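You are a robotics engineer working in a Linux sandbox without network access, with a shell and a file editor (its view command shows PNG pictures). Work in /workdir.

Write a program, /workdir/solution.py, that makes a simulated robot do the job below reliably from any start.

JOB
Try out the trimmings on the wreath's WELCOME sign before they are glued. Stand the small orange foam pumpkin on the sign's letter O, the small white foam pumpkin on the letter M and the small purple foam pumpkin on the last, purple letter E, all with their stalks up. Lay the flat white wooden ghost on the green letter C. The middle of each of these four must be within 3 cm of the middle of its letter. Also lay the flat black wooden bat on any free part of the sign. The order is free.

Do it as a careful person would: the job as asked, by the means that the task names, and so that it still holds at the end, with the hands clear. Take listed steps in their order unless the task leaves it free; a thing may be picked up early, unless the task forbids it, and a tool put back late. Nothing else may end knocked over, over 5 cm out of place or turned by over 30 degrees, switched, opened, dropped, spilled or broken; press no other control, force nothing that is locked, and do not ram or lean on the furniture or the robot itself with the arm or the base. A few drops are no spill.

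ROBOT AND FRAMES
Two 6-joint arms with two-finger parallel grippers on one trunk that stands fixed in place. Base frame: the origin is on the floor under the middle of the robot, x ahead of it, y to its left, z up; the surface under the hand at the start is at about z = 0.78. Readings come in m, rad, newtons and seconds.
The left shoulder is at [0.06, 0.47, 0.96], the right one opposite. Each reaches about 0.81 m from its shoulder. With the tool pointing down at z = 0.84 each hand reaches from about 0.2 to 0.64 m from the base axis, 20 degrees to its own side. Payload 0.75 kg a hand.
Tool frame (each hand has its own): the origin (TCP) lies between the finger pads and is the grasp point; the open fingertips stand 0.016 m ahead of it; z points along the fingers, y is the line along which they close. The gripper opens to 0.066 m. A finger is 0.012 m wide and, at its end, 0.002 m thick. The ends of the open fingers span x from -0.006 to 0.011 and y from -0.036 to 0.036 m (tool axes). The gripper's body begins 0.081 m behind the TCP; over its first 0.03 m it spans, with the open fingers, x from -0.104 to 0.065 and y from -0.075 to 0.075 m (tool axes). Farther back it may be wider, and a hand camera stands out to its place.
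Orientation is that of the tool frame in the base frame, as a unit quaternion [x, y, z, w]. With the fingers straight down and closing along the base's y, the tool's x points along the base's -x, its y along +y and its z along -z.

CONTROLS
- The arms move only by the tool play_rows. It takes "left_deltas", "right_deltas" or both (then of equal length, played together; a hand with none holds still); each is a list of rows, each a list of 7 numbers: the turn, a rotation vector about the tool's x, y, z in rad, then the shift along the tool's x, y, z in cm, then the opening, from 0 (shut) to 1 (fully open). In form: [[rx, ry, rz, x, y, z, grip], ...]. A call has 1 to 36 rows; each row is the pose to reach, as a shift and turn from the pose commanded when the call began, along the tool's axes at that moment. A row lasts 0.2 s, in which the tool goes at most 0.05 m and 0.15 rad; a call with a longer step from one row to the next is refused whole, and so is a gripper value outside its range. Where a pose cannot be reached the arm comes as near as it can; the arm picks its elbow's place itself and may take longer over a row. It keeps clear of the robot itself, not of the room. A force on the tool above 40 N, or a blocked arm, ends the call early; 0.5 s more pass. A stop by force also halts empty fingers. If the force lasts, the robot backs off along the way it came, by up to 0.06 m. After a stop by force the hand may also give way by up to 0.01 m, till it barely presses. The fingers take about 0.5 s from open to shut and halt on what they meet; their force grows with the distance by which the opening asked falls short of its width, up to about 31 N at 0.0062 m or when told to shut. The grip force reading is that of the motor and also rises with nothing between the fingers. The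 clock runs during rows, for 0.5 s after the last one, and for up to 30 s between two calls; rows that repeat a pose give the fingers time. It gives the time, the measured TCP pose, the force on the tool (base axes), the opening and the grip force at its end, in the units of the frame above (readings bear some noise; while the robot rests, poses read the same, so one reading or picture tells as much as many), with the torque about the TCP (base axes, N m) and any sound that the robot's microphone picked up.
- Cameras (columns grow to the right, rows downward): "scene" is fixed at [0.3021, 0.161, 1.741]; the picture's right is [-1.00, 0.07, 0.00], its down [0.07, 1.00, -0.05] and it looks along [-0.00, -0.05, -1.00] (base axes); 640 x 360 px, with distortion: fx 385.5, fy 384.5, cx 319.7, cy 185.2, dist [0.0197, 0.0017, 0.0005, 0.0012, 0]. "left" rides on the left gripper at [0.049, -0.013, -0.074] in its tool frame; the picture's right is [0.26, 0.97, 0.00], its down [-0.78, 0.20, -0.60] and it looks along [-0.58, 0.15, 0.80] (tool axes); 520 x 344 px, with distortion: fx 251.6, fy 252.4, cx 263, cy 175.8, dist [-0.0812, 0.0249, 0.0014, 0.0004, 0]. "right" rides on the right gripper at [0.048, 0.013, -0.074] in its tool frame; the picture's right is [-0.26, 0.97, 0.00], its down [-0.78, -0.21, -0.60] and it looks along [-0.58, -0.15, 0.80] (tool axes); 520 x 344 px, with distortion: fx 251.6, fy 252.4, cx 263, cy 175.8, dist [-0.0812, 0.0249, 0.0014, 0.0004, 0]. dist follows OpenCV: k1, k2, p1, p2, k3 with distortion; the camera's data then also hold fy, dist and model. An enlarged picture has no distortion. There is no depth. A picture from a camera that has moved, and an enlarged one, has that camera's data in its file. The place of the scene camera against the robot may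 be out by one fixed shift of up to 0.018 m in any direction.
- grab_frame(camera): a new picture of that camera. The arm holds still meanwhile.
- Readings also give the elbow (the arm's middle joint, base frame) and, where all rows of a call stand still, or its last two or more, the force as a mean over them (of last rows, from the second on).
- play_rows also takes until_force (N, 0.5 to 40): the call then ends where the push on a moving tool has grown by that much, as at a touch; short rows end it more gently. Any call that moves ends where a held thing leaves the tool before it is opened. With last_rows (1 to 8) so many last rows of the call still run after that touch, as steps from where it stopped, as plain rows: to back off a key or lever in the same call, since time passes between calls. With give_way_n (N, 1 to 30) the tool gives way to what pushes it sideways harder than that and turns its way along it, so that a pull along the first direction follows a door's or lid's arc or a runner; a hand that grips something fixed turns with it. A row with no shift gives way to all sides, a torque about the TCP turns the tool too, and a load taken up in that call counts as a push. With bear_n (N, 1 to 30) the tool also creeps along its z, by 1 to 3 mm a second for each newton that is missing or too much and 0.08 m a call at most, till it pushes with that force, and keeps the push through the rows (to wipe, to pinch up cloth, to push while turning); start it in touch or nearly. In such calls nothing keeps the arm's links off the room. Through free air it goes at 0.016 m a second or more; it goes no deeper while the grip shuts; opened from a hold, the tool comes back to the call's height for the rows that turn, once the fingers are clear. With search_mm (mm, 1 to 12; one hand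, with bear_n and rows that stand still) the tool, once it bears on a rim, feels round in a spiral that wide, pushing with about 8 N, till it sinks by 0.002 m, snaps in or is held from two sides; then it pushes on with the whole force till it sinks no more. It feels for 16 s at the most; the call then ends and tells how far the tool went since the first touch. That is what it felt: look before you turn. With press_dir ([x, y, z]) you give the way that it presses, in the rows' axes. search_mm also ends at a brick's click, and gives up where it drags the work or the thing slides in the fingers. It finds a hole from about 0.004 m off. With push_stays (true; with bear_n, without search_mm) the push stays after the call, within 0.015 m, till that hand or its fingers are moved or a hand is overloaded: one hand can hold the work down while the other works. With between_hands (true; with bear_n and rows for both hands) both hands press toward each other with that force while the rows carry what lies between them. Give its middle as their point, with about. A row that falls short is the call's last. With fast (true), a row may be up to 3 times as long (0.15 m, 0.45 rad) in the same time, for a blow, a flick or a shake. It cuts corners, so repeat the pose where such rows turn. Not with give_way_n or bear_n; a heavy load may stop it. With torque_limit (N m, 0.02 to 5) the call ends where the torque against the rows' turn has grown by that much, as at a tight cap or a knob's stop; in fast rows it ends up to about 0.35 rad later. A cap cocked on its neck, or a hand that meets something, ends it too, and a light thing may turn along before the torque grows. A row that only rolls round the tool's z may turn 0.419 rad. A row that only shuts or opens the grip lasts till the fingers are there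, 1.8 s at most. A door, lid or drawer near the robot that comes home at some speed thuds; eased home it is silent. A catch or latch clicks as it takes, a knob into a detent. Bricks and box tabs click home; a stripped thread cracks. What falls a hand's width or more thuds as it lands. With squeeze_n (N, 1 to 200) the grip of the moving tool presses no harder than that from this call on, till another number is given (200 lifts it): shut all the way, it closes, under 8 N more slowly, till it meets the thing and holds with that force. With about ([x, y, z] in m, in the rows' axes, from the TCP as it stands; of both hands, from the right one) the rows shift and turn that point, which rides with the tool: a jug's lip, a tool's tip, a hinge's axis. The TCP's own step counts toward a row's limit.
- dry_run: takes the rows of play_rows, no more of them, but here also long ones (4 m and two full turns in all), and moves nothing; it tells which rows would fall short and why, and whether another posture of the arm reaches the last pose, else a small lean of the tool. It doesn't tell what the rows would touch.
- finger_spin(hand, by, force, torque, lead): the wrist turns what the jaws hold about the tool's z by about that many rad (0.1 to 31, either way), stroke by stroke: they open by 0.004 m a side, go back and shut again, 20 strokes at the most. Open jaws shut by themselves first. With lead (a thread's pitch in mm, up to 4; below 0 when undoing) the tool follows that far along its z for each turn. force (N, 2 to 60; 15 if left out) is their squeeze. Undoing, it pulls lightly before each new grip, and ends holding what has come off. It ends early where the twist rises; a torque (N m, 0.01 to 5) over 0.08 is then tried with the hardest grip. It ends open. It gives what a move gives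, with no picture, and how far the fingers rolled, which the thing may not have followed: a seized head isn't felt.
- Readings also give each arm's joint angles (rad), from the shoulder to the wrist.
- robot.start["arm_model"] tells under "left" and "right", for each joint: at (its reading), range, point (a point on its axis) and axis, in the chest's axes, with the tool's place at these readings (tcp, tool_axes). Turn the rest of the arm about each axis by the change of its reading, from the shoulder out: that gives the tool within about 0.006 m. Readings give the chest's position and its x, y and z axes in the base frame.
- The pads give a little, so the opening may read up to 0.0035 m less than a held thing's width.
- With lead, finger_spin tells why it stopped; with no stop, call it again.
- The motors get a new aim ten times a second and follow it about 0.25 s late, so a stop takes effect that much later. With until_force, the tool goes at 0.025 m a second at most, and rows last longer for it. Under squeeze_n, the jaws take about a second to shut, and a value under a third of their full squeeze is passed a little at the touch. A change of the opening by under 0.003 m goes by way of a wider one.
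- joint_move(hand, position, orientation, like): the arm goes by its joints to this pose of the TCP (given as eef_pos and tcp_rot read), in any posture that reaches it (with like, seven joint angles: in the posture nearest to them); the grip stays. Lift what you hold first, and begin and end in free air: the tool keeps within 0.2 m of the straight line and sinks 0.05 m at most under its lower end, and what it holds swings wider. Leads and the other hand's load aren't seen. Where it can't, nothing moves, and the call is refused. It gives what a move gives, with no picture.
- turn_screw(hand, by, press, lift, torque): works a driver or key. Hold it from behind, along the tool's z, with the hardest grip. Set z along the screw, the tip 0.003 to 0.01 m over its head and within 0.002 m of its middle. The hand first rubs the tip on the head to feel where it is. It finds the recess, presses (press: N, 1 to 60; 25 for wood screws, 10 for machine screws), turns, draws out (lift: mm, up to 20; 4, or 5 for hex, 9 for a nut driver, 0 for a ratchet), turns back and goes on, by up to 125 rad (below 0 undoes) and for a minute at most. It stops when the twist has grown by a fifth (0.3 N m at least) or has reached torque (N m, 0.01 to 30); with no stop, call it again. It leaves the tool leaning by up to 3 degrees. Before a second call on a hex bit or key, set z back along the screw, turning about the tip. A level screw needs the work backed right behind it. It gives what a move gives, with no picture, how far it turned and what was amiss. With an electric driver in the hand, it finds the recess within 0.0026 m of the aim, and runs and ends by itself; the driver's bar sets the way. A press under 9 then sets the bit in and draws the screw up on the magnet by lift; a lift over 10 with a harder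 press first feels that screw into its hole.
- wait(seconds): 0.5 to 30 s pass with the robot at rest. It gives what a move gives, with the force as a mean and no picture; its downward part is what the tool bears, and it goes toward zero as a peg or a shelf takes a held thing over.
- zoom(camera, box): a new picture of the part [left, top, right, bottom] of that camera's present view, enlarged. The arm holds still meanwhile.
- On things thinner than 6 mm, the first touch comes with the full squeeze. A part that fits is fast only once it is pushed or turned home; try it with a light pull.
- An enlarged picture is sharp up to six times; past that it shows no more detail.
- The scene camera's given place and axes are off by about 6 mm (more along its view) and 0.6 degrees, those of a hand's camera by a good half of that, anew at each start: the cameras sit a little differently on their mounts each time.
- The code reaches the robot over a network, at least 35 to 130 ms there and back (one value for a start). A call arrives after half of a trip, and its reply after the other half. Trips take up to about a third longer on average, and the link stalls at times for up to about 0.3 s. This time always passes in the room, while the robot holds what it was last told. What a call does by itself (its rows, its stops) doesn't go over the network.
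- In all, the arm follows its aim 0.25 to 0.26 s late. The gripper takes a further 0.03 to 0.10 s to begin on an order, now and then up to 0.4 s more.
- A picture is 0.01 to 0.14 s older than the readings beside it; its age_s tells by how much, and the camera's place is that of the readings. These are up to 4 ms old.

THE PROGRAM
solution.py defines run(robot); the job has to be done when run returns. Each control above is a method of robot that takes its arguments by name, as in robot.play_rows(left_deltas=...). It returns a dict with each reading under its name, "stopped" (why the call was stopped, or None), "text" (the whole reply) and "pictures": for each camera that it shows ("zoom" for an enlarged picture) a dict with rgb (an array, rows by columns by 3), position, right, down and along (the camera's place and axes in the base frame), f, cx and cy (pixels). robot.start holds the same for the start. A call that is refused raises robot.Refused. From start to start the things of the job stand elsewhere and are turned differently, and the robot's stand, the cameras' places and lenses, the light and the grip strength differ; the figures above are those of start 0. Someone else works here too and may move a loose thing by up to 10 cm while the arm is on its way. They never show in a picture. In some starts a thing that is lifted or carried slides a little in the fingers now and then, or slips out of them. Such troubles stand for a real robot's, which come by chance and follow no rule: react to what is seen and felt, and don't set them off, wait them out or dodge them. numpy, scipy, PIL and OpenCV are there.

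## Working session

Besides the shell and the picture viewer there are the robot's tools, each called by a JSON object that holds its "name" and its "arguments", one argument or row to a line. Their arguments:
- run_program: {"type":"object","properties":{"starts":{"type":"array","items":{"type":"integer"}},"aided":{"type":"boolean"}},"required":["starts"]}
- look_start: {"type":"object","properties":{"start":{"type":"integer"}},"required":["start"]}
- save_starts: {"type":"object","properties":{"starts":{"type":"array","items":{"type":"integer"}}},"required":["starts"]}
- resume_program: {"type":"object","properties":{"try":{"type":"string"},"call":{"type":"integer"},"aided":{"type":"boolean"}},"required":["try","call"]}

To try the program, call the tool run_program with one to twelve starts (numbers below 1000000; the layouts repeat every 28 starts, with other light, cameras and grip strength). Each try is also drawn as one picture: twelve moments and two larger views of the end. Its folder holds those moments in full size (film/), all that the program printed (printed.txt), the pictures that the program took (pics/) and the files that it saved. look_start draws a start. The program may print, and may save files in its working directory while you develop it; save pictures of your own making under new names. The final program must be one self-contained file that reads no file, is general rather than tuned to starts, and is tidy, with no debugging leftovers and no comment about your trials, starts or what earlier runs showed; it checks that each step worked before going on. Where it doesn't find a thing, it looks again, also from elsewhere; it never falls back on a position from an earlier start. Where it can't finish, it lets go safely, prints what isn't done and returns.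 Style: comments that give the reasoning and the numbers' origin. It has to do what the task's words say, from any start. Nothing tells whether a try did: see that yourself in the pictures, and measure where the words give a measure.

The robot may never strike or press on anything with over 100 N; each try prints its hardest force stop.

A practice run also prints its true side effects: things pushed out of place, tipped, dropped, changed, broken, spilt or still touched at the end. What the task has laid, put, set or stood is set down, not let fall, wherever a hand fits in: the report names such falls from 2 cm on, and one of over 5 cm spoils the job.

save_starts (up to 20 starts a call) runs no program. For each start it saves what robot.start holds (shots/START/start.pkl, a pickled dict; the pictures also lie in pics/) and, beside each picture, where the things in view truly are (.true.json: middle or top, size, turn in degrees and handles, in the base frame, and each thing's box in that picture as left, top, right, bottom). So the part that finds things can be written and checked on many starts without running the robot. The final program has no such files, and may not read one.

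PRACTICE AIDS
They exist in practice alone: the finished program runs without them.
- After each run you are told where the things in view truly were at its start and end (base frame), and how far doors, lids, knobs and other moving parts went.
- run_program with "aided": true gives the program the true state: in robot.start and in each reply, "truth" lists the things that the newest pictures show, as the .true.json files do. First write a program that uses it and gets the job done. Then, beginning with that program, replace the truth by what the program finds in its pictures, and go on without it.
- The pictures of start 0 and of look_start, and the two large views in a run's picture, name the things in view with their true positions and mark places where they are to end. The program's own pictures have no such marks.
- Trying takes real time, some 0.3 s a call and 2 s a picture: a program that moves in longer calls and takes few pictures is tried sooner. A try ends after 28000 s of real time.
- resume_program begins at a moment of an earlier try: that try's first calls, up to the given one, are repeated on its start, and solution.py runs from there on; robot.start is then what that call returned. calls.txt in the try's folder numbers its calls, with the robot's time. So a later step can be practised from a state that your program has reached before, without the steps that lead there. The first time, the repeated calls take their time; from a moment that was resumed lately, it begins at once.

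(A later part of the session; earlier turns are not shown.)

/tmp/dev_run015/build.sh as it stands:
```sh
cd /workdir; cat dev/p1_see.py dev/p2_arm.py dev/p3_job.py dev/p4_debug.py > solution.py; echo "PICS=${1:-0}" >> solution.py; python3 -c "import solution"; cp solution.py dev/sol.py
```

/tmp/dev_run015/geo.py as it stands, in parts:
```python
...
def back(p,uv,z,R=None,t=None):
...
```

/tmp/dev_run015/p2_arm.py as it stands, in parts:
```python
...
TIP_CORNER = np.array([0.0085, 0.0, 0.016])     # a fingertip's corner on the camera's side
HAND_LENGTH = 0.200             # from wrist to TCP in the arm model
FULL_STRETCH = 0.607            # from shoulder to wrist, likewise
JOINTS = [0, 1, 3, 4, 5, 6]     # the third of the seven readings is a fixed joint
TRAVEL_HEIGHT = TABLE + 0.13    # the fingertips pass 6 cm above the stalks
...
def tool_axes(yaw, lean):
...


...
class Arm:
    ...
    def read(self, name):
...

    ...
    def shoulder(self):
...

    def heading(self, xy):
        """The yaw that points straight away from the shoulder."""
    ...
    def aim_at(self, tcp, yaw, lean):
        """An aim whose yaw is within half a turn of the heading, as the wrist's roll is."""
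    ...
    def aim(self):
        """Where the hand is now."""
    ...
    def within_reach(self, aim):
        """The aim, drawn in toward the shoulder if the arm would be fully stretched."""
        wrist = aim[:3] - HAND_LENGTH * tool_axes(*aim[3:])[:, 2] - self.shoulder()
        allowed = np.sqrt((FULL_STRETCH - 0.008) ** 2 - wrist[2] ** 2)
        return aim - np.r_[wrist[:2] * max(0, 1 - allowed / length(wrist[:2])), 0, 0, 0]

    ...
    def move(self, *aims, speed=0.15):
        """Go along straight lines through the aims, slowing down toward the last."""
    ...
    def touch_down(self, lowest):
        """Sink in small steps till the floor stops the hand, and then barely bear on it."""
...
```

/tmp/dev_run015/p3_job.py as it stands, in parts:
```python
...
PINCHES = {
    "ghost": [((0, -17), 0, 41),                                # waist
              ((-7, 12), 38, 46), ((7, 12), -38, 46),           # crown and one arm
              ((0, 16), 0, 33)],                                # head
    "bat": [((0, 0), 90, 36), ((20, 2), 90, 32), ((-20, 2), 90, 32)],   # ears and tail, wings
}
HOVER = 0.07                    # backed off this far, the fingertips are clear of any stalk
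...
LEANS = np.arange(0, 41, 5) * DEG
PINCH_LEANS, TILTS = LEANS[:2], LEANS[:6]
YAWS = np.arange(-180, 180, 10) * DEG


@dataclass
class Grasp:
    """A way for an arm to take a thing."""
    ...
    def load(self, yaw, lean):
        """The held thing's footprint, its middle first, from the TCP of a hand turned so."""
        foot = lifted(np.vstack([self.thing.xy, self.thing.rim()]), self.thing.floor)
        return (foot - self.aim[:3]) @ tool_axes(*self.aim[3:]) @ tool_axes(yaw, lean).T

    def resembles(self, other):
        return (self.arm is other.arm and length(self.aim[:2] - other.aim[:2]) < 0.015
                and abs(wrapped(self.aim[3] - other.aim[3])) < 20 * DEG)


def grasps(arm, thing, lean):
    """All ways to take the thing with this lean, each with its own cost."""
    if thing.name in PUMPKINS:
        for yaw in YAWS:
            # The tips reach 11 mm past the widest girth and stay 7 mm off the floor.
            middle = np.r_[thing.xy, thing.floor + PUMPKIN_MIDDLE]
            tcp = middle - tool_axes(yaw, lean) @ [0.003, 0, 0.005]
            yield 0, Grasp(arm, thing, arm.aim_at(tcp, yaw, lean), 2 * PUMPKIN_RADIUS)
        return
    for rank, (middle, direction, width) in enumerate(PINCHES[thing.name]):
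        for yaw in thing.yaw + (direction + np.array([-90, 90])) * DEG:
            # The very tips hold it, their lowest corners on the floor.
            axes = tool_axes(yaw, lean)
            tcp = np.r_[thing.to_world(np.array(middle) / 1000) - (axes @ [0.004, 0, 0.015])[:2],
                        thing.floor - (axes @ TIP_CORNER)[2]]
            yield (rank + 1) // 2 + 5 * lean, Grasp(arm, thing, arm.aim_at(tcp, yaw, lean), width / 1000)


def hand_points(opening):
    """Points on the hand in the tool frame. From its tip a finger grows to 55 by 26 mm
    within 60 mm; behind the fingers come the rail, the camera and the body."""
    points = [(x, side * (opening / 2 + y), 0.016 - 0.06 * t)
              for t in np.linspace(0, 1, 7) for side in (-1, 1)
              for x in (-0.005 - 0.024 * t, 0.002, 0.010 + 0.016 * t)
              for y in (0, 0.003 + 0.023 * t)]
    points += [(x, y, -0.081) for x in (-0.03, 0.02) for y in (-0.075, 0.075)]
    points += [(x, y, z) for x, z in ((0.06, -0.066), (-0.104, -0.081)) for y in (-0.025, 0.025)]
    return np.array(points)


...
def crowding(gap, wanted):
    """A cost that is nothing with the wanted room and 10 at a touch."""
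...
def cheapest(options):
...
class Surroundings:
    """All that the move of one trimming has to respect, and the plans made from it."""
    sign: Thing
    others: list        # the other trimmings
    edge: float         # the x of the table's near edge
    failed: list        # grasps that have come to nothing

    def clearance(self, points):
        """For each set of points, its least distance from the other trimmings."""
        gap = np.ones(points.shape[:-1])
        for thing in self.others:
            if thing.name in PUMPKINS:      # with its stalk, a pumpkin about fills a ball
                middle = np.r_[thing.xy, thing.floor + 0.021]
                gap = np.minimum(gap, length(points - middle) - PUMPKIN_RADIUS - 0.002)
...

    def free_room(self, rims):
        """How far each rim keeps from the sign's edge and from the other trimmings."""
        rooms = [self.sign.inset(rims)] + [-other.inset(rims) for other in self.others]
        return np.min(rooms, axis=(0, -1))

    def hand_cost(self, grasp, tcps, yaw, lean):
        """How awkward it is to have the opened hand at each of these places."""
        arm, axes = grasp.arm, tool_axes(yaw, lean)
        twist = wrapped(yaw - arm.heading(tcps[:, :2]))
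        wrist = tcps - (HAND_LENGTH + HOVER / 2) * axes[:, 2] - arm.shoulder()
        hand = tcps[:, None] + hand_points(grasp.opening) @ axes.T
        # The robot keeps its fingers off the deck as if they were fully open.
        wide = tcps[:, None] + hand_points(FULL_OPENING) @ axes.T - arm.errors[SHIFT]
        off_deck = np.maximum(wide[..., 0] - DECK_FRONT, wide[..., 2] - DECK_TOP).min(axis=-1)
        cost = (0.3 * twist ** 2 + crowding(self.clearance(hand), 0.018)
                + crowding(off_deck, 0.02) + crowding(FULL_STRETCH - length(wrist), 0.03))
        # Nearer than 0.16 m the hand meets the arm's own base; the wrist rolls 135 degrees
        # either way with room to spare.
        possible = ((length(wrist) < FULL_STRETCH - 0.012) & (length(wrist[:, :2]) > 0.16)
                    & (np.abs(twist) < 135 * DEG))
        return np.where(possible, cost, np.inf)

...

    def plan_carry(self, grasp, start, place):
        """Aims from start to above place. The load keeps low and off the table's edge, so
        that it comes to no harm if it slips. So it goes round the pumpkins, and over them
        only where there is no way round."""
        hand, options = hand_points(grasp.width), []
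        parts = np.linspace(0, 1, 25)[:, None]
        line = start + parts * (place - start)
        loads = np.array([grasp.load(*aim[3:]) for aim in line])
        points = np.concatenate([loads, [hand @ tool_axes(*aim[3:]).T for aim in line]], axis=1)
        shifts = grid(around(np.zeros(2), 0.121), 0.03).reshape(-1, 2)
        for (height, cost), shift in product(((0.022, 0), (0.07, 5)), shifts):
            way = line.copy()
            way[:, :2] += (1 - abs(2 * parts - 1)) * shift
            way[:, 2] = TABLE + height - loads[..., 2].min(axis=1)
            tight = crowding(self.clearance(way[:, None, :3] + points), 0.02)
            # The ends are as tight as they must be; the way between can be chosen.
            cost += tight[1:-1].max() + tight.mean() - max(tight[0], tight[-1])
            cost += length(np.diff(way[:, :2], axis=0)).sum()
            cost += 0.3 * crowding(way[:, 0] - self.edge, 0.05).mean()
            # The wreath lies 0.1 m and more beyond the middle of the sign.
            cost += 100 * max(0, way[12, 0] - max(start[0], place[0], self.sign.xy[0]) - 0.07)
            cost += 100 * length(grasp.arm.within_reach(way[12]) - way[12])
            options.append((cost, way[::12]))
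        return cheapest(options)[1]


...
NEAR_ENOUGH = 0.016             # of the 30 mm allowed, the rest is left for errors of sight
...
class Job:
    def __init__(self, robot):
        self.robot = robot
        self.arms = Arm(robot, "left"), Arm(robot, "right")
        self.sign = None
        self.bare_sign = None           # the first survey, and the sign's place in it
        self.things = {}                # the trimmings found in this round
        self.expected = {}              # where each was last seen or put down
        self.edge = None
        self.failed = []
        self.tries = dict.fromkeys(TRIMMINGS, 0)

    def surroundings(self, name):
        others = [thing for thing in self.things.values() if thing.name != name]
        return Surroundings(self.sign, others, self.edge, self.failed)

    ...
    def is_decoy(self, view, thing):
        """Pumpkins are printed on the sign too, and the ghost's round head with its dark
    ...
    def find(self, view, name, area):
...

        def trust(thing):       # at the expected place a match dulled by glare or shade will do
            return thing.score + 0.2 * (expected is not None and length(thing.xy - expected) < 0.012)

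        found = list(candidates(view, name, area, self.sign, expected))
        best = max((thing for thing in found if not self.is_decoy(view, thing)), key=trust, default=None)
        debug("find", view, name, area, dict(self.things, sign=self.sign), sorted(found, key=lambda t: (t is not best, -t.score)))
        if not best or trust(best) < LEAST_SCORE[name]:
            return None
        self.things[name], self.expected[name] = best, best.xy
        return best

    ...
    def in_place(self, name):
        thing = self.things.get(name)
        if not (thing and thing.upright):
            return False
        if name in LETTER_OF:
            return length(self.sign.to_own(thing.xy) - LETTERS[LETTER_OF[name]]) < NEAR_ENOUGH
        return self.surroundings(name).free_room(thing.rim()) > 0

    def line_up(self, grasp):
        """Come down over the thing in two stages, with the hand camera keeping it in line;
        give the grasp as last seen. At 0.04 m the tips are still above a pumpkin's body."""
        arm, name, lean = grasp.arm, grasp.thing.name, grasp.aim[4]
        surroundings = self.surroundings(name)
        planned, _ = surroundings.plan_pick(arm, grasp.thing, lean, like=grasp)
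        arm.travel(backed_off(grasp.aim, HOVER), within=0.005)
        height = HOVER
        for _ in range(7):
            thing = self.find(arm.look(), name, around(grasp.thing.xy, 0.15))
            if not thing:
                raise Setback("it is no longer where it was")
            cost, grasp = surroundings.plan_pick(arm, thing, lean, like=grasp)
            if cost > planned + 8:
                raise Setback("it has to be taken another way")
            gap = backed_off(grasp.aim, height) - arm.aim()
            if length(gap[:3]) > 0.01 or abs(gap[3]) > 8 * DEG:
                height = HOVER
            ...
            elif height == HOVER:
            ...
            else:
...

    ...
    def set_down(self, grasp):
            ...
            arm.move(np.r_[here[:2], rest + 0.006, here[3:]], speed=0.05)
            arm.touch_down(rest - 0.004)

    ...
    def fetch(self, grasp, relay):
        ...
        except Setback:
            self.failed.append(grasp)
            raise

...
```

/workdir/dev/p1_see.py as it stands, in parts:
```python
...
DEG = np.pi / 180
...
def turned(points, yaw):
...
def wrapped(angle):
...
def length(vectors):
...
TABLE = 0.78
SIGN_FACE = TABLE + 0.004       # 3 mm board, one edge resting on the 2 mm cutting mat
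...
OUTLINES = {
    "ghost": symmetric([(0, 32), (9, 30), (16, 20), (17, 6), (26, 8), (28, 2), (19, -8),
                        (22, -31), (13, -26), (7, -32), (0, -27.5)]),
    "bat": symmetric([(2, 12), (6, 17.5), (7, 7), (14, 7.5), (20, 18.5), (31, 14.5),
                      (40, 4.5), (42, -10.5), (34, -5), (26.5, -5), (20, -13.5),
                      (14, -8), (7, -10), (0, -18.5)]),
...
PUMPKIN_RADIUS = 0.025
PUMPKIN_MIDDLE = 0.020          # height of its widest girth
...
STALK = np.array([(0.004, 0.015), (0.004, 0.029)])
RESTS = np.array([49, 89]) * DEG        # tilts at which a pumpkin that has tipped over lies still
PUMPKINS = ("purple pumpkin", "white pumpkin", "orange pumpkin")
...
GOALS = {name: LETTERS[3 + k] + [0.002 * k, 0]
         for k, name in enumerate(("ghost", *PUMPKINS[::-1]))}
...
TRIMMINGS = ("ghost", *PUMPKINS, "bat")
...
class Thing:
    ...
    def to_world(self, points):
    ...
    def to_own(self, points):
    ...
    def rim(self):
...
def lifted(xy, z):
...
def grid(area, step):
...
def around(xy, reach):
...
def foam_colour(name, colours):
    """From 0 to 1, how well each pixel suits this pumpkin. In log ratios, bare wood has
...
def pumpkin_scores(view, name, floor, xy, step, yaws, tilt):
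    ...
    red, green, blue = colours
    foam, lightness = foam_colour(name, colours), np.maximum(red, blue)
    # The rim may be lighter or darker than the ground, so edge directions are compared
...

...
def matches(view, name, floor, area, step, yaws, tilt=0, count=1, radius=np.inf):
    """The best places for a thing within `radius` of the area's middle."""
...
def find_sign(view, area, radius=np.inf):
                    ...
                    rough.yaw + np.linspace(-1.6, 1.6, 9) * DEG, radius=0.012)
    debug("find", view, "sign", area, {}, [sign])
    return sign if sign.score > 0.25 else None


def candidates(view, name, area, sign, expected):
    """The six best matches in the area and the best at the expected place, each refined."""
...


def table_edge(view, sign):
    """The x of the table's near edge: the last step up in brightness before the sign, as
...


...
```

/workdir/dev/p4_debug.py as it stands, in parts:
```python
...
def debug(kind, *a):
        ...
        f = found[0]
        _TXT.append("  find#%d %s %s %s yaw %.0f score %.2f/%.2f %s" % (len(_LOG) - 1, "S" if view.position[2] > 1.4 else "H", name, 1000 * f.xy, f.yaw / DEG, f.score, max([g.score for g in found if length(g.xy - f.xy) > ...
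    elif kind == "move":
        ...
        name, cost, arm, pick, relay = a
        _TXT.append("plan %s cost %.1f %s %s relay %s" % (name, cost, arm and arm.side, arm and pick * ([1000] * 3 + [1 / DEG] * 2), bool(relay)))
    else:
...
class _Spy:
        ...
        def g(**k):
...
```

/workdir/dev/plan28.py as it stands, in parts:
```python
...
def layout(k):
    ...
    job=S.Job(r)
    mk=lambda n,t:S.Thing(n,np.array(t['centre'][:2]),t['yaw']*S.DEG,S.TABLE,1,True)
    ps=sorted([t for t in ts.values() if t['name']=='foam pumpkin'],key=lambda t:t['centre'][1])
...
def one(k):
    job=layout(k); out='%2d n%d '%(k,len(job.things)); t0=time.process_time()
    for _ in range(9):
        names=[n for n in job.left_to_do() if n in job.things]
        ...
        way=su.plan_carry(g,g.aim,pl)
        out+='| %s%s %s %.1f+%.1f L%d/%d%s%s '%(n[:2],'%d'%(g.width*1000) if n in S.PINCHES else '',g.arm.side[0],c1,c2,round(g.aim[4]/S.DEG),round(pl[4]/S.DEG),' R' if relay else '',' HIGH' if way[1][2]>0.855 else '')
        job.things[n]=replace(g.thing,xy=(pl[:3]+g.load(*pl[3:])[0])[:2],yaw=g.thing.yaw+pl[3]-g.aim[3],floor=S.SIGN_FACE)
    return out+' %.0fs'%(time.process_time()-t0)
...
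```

```bash
cd /workdir; cat > dev/ed.py <<'E'
class Ed:
    def __init__(s,p): s.p=p; s.s=open(p).read()
    def rep(s,a,b):
        assert s.s.count(a)==1,(s.s.count(a),a)
        s.s=s.s.replace(a,b)
    def between(s,a,b,new):
        assert s.s.count(a)==1,(s.s.count(a),a)
        i=s.s.index(a); j=s.s.index(b,i); s.s=s.s[:i]+new+s.s[j:]
    def save(s): open(s.p,'w').write(s.s)
E
cat > /tmp/e.py <<'E'
import sys; sys.path.insert(0,'dev'); from ed import Ed
a=Ed('dev/p1_see.py')
a.rep('''RESTS = np.array([49, 89]) * DEG        # tilts at which a pumpkin that has tipped over lies still''',
'''RESTS = np.array([0, 49, 89]) * DEG     # the tilts at which a pumpkin can lie still''')
a.rep('''foam_colour(name, colours), np.maximum(red, blue)''','''foam_colour(name, colours), red if name == "orange pumpkin" else blue''')
a.between('def candidates(','def table_edge','''def candidates(view, name, area, sign, expected, known):
    """The six best matches in the area and the best at the expected place, each refined.
    `known` is the thing as the survey has it, if it does."""
    yaws = np.arange(-180, 180, 8) * DEG
    roughs = list(matches(view, name, TABLE, area, 0.002, yaws, count=6))
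    if expected is not None:
        roughs += matches(view, name, TABLE, around(expected, 0.07), 0.002, yaws, radius=0.012)
    for rough in roughs:
        if name in OUTLINES:
            poses = [(rough.yaw + np.linspace(-6, 6, 9) * DEG, 0)]
        elif known:     # seen at a slant, a stalk that points away looks like one that points up
            poses = [([known.yaw], known.tilt)]
        else:           # even on its side, a pumpkin gets half the score of an upright one
            poses = [(yaws[::3], tilt) for tilt in (RESTS if rough.score > 0.45 else RESTS[:1])]
        floor = SIGN_FACE if sign.inset(rough.xy) > 0 else TABLE
        for pose in poses:
            yield from matches(view, name, floor, around(rough.xy, 0.06), 0.0008, *pose,
                               radius=0.012)


''')
b=Ed('dev/p2_arm.py')
b.rep('''FULL_STRETCH = 0.607            # from shoulder to wrist, likewise
''','''# From shoulder to wrist the straight arm is 0.607 m long. In the last 20 mm of that, the
# joints' friction reads as a force near the 40 N at which the robot stops.
REACH = 0.587
''')
b.rep('''np.sqrt((FULL_STRETCH - 0.008) ** 2 - wrist[2] ** 2)''','''np.sqrt(REACH ** 2 - wrist[2] ** 2)''')
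b.rep('''if the arm would be fully stretched''','''if the arm would be stretched too far''')
c=Ed('dev/p3_job.py')
c.rep('''        foot = lifted(np.vstack([self.thing.xy, self.thing.rim()]), self.thing.floor)
        return (foot - self.aim[:3]) @ tool_axes(*self.aim[3:]) @ tool_axes(yaw, lean).T
''','''        foot = lifted(np.vstack([self.thing.xy, self.thing.rim()]), self.thing.floor)
        if self.thing.name in PUMPKINS:     # round enough to be the same at any tilt
            lean = self.aim[4]
        return (foot - self.aim[:3]) @ tool_axes(*self.aim[3:]) @ tool_axes(yaw, lean).T

    def leans(self):
        """The leans with which the thing can be put down."""
        if self.thing.name in PINCHES:
            return self.aim[4] + TILTS
        if not self.thing.tilt:
            return [self.aim[4]]
        # Leaning on raises a stalk that points ahead, straightening up one that points back.
        # The whole range of leans takes a tipped pumpkin from one of its rests to the next.
        return [LEANS[-1] if np.cos(self.thing.yaw - self.aim[3]) > 0 else LEANS[0]]

    def parked_at(self, place):
        """The thing as it will be once it is put down on the table with this aim."""
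        return replace(self.thing, xy=place[:2] + self.load(*place[3:])[0, :2],
                       yaw=self.thing.yaw + place[3] - self.aim[3], tilt=0, floor=TABLE)
''')
c.between('''            # The tips reach 11 mm past''','def hand_points','''            # The tips reach 13 mm past the widest girth and stay 7 mm off the floor.
            middle = np.r_[thing.xy, thing.floor + PUMPKIN_MIDDLE]
            tcp = middle - tool_axes(yaw, lean) @ [0.003, 0, 0.003]
            grasp = Grasp(arm, thing, arm.aim_at(tcp, yaw, lean), 2 * PUMPKIN_RADIUS)
            needed = turned([min(thing.tilt, LEANS[-1]), 0], thing.yaw - yaw)
            yield 6 * length(needed - [grasp.leans()[0] - lean, 0]), grasp
        return
    for rank, (middle, direction, width) in enumerate(PINCHES[thing.name]):
        for yaw in thing.yaw + (direction + np.array([-90, 90])) * DEG:
            # The very tips hold it, their lowest corners on the floor.
            axes = tool_axes(yaw, lean)
            tcp = np.r_[thing.to_world(np.array(middle) / 1000) - (axes @ [0.004, 0, 0.015])[:2],
                        thing.floor - (axes @ TIP_CORNER)[2]]
            grasp = Grasp(arm, thing, arm.aim_at(tcp, yaw, lean), width / 1000)
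            yield (rank + 1) // 2 + 5 * lean, grasp


''')
c.rep('''    failed: list        # grasps that have come to nothing''','''    failed: list        # grasps of this trimming that have come to nothing''')
c.between('''    def free_room(''','''        hand = tcps[:, None] + hand_points(grasp.opening)''','''    def floor_room(self, points, floor):
        """How far points lie within the sign's face, or within the bare table."""
        inset = self.sign.inset(points)
        return inset if floor == SIGN_FACE else np.minimum(-inset, points[..., 0] - self.edge)

    def free_room(self, rims, floor):
        """How far each rim keeps from the floor's edges and from the other trimmings."""
        rooms = [self.floor_room(rims, floor)] + [-other.inset(rims) for other in self.others]
        return np.min(rooms, axis=(0, -1))

    def hand_cost(self, grasp, tcps, yaw, lean):
        """How awkward it is to have the opened hand at each of these places."""
        arm, axes = grasp.arm, tool_axes(yaw, lean)
        twist = wrapped(yaw - arm.heading(tcps[:, :2]))
        wrist = tcps + [0, 0, HOVER / 2] - HAND_LENGTH * axes[:, 2] - arm.shoulder()
''')
c.between('''                + crowding(off_deck, 0.02) + crowding(FULL''','''    def plan_carry(''','''                + crowding(off_deck, 0.02) + crowding(REACH - length(wrist), 0.035))
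        # Nearer than 0.16 m the hand meets the arm's own base; the wrist rolls 135 degrees
        # either way with room to spare.
        possible = ((length(wrist) < REACH) & (length(wrist[:, :2]) > 0.16)
                    & (np.abs(twist) < 135 * DEG))
        return np.where(possible, cost, np.inf)

    def plan_pick(self, arm, thing, lean, like=None):
        """The cost of the best grasp with this lean, by preference one like `like`, and it."""
        options = []
        for cost, grasp in grasps(arm, thing, lean):
            cost += self.hand_cost(grasp, grasp.aim[None, :3], *grasp.aim[3:])[0]
            cost += sum(grasp.resembles(other) + 0.5 * (other.arm is arm) for other in self.failed)
            if like:
                cost += abs(grasp.aim[3] - like.aim[3]) + 3 * (not grasp.resembles(like))
            if thing.name in PINCHES:
                # Both tips must come down on the floor that the thing lies on.
                points = hand_points(grasp.opening)
                tips = grasp.aim[:3] + points[points[:, 2] > 0.015] @ tool_axes(*grasp.aim[3:]).T
                room = self.floor_room(tips[:, :2], thing.floor).min()
                cost += np.interp(room, [-0.015, 0, 0.008], [6, 3, 0])
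            options.append((cost, grasp))
        return cheapest(options)

    def plan_place(self, grasp, relay):
        """The cost and aim for putting the thing down: on its letter or a free part of the
        sign, or, if the arm `relay` is to take it on, on the table in front of the sign."""
        name, floor = grasp.thing.name, TABLE if relay else SIGN_FACE
        if relay:
            spots = grid([(self.edge + 0.03, -0.3), (self.sign.xy[0] - 0.07, 0.3)], 0.02)
        elif name in GOALS:
            spots = self.sign.to_world(GOALS[name])
        else:
            spots = self.sign.to_world(grid([(-0.2, -0.03), (0.201, 0.031)], 0.015))
        spots, options = spots.reshape(-1, 2), [(np.inf, None)]
        for yaw, lean in product(YAWS, grasp.leans()) if len(spots) else ():
            load = grasp.load(yaw, lean)
            tcps = lifted(spots - load[0, :2], floor - load[:, 2].min())
            room = self.free_room(tcps[:, None, :2] + load[:, :2], floor)
            # The letters are so close together that a neighbour's box may just be touched.
            cost = crowding(room, 0.03) if len(spots) > 1 else crowding(room + 0.01, 0.015)
            cost += self.hand_cost(grasp, tcps, yaw, lean)
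            cost += 0.1 * abs(wrapped(yaw - grasp.aim[3]))
            if name in PINCHES:
                cost += 4 * (lean - grasp.aim[4])
            if relay:                       # 0.5 m is an easy reach with any lean
                cost += 10 * np.abs(length(spots - relay.shoulder()[:2]) - 0.5)
            options.append((cost.min(), grasp.arm.aim_at(tcps[cost.argmin()], yaw, lean)))
        return cheapest(options)

    def plan_trip(self, arm, thing, relay):
        """The cost, grasp and place of the best way for one arm to move the thing."""
        options = [(np.inf, None, None)]
        for lean in PINCH_LEANS if thing.name in PINCHES else LEANS:
            pick_cost, grasp = self.plan_pick(arm, thing, lean)
            pick_cost += 0 if thing.tilt else 2 * lean + crowding(45 * DEG - lean, 22 * DEG)
            if pick_cost < cheapest(options)[0]:
                place_cost, place = self.plan_place(grasp, relay)
                options.append((pick_cost + place_cost, grasp, place))
        return cheapest(options)

    def plan_move(self, arms, thing):
        """The cost, the grasp and the relay arm (or None) for a thing's next move. A stop on
        the table serves to change hands, and to set a tipped pumpkin upright."""
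        options = [(np.inf, None, None)]
        for relay, arm in product(arms if thing.tilt else (None, *arms), arms):
            if relay and cheapest(options)[0] < DETOUR:
                break
            cost, grasp, place = self.plan_trip(arm, thing, relay)
            if relay and grasp:
                cost += DETOUR + self.plan_trip(relay, grasp.parked_at(place), None)[0]
            options.append((cost, grasp, relay))
        return cheapest(options)

''')
c.rep('''YAWS = np.arange(-180, 180, 10) * DEG
''','''YAWS = np.arange(-180, 180, 10) * DEG
DETOUR = 2                      # the cost of handling a thing twice
''')
c.rep('''        self.failed = []
''','''        self.failed = {name: [] for name in TRIMMINGS}
''')
c.rep('self.edge, self.failed)','self.edge, self.failed[name])')
c.rep('self.failed.append(grasp)','self.failed[grasp.thing.name].append(grasp)')
c.between('''        def trust(thing):''','''        debug("find"''','''        def trust(thing):
            # At the expected place a match dulled by glare or shade will do. A tilt has to
            # match clearly better than none, as a letter's stroke can pass for a stalk.
            there = expected is not None and length(thing.xy - expected) < 0.012
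            return thing.score + 0.2 * there - 0.06 * (thing.tilt > 0)

        found = list(candidates(view, name, area, self.sign, expected, self.things.get(name)))
        best = max((thing for thing in found if not self.is_decoy(view, thing)),
                   key=trust, default=None)
''')
c.between('''        if not (thing and thing.upright):''','''    def line_up''','''        if not thing or thing.tilt:
            return False
        if name in GOALS:
            return length(self.sign.to_own(thing.xy) - GOALS[name]) < NEAR_ENOUGH
        return self.surroundings(name).free_room(thing.rim(), SIGN_FACE) > 0

''')
c.rep('arm.touch_down(rest - 0.004)','arm.touch_down(rest - 0.006)')
for e in (a,b,c): e.save()
d=Ed('dev/p4_debug.py'); d.rep('''"up %d same %.2f" % (f.tilt == 0,''','''"up %d tilt %.0f same %.2f" % (f.tilt == 0, f.tilt / DEG,'''); d.rep('bool(relay)','relay and relay.side or False'); d.save()
d=Ed('dev/plan28.py'); d.rep('S.TABLE,1,True)','0,S.TABLE,1)'); d.rep("floor=S.SIGN_FACE)","floor=S.TABLE if relay else S.SIGN_FACE,tilt=0)")
d.rep("' R' if relay else ''","(' R'+relay.side[0]+'(%d,%d)'%tuple(1000*pl[:2]) if relay else '')+(' s%d'%st if st>565 else '')")
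d.rep("        way=su","        st=1000*max(S.length(a[:3]-S.HAND_LENGTH*S.tool_axes(*a[3:])[:,2]-g.arm.shoulder()) for a in (g.aim,pl))\n        way=su"); d.rep('Pool(4)','Pool(2)'); d.rep('range(9)','range(12)'); d.save()
E
python3 /tmp/e.py && bash dev/build.sh && time OMP_NUM_THREADS=1 python3 dev/plan28.py
```

```text
 0 n5 | gh41 l 0.3+0.8 L0/10 | pu r 0.0+0.0 L5/5 | wh r 0.0+0.2 L15/15 | or l 0.0+0.9 L25/25 | ba36 l 0.2+0.0 L0/0  3s
 1 n5 | gh41 l 5.3+1.5 L0/20 | pu r 0.0+0.0 L15/15 | wh r 0.0+2.5 L25/25 | or l 0.0+2.3 L35/35 | ba36 l 0.1+0.0 L0/0  11s
 2 n5 | gh41 l 0.5+0.1 L0/0 | pu r 0.0+1.7 L0/0 Rl(346,-37) | pu l 0.1+0.1 L15/15 | wh l 0.2+0.2 L20/20 | or l 0.0+0.2 L0/0 | ba36 l 0.7+1.2 L0/15  6s
 3 n5 | gh41 l 0.2+0.1 L0/0 | pu r 0.0+0.2 L0/0 Rl(276,22) | pu l 0.0+0.0 L0/0 | wh r 0.2+0.2 L0/0 Rl(276,22) | wh l 0.0+0.1 L0/0 | or l 0.3+0.6 L0/0 | ba36 l 0.1+0.8 L0/10  8s
 4 n5 | gh41 l 0.0+0.0 L0/0 | pu r 0.0+1.1 L0/0 Rl(275,-57) | pu l 0.0+0.1 L10/10 | wh l 0.2+0.1 L0/0 | or l 0.0+0.3 L0/0 | ba36 l 0.0+0.5 L0/5  6s
 5 n5 | gh41 l 0.2+1.6 L0/20 | pu r 0.0+0.0 L0/0 | wh r 0.0+0.2 L10/10 | or r 0.0+1.3 L25/25 | ba36 l 0.3+0.1 L0/0  6s
 6 n5 | gh41 l 0.1+0.0 L0/0 | pu r 0.0+0.1 L10/10 | wh r 0.0+0.9 L25/25 | or l 0.0+0.1 L20/20 | ba36 l 0.5+0.1 L0/0  3s
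 7 n5 | gh41 l 0.1+0.1 L0/0 | pu r 0.0+0.0 L10/10 | wh l 0.0+0.0 L25/25 | or l 0.0+0.1 L10/10 | ba36 l 0.3+0.1 L0/0  3s
 8 n5 | gh41 l 0.2+1.0 L0/10 | pu r 0.0+0.0 L10/10 | wh r 0.0+0.3 L20/20 | or l 0.0+0.6 L25/25 | ba36 l 0.2+0.1 L0/0  3s
 9 n5 | gh41 l 0.3+0.8 L0/10 | pu r 0.0+1.0 L0/0 Rl(276,-77) | pu l 0.0+0.1 L15/15 | wh r 0.0+0.9 L0/0 Rl(276,-77) | wh l 0.0+0.1 L15/15 | or l 0.0+0.7 L0/0 | ba36 l 0.3+1.9 L0/25  13s
10 n5 | gh41 l 0.2+1.5 L0/20 | pu r 0.0+0.0 L0/0 | wh r 0.0+0.1 L5/5 | or r 0.0+0.5 L20/20 | ba36 l 0.5+0.1 L0/0  3s
11 n5 | gh41 l 0.3+0.8 L0/10 | pu r 0.0+0.1 L10/10 | wh r 0.0+0.9 L25/25 | or l 0.0+0.1 L20/20 | ba36 l 0.1+0.1 L0/0  3s
12 n5 | gh41 l 0.4+1.5 L0/20 | pu r 0.0+0.0 L0/0 | wh r 0.0+0.1 L5/5 | or r 0.0+0.6 L20/20 | ba36 l 0.2+0.1 L0/0  3s
13 n5 | gh41 l 0.6+1.1 L0/15 | pu r 0.0+0.0 L5/5 | wh r 0.0+0.2 L20/20 | or l 0.0+0.2 L25/25 | ba36 l 0.9+0.0 L0/0  3s
14 n5 | gh46 l 3.5+0.0 L0/0 | pu r 0.0+0.8 L20/20 Rl(275,101) | pu l 0.0+0.0 L0/0 | wh r 0.4+0.9 L0/0 Rl(275,-57) | wh l 0.0+0.1 L10/10 | or l 0.2+0.1 L0/0 | ba36 l 0.0+1.4 L0/20  13s
15 n5 | gh41 l 0.1+0.8 L0/10 | pu r 0.0+0.2 L5/5 Rl(296,42) | pu l 0.1+0.1 L0/0 | wh r 0.0+0.1 L5/5 Rl(296,42) | wh l 0.1+0.1 L0/0 | or l 0.1+0.5 L0/0 | ba36 l 0.4+1.8 L0/20  13s
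16 n5 | gh41 l 0.6+1.8 L5/30 | pu r 0.0+0.0 L15/15 | wh r 0.0+2.5 L25/25 | or l 0.0+1.6 L35/35 | ba36 l 0.7+0.2 L0/0  13s
17 n5 | gh41 l 4.8+1.6 L0/20 | pu r 0.0+0.4 L20/20 Rl(326,81) | pu l 0.0+0.0 L0/0 | wh r 0.0+0.3 L20/20 Rl(326,81) | wh l 0.0+0.0 L0/0 | or l 0.0+0.7 L5/5 | ba36 l 0.3+0.5 L0/0 Rr(305,-23) | ba36 r 0.1+0.1 L0/0  20s
18 n5 | gh41 l 0.2+1.2 L0/15 | pu r 0.0+0.0 L5/5 | wh r 0.0+0.4 L15/15 | or l 0.0+0.9 L25/25 | ba36 l 0.0+0.0 L0/0  3s
19 n5 | gh46 l 1.4+0.4 L5/10 | pu r 0.0+0.0 L0/0 | wh r 0.0+0.1 L10/10 | or l 0.0+0.0 L20/20 | ba36 l 0.7+0.2 L0/0  3s
20 n5 | gh41 l 0.1+0.7 L0/10 | pu r 0.0+0.0 L5/5 | wh r 0.0+0.2 L15/15 | or l 0.0+0.9 L25/25 | ba36 l 6.0+0.1 L0/0  7s
21 n5 | gh46 l 1.5+1.1 L0/15 | pu r 0.0+0.0 L5/5 | wh r 0.1+0.3 L10/10 | or l 0.0+0.0 L25/25 | ba36 l 0.1+0.1 L0/0  5s
22 n5 | gh46 l 1.1+0.0 L0/0 | pu r 0.0+0.0 L20/20 | wh l 0.4+0.2 L0/0 | or l 0.0+0.1 L0/0 | ba36 l 0.6+0.1 L0/0  3s
23 n5 | gh41 l 0.3+1.1 L0/15 | pu r 0.0+0.7 L0/0 Rl(326,-17) | pu l 0.0+0.0 L5/5 | wh l 0.3+0.2 L25/25 | or l 0.0+0.3 L0/0 | ba36 l 0.0+1.9 L0/25  6s
24 n5 | gh41 l 0.1+1.1 L0/15 | pu r 0.0+1.5 L0/0 Rl(326,-117) | pu l 1.9+0.1 L25/25 | wh l 0.0+0.1 L5/5 | or l 0.0+0.1 L0/0 | ba36 l 0.0+1.9 L0/25  10s
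25 n5 | gh41 l 0.3+0.1 L0/0 | pu r 0.0+0.0 L30/30 | wh l 0.0+0.6 L35/35 | or l 0.0+0.6 L20/20 | ba36 l 0.0+0.1 L0/0  8s
26 n5 | gh41 l 0.2+0.1 L0/0 | pu r 0.0+0.7 L10/10 Rl(356,21) | pu l 0.0+0.1 L20/20 | wh l 0.0+0.0 L30/30 | or l 0.0+0.2 L0/0 | ba36 l 0.0+0.0 L0/0  8s
27 n5 | gh41 l 0.3+0.8 L0/10 | pu r 0.0+0.8 L0/0 Rl(306,-17) | pu l 0.2+0.1 L0/0 | wh r 0.0+0.8 L0/0 Rl(306,-17) | wh l 0.2+0.1 L0/0 | or l 0.0+0.1 L0/0 | ba36 l 0.6+1.2 L0/15  8s
real	1m51.640s
user	3m0.348s
sys	0m10.378s
```

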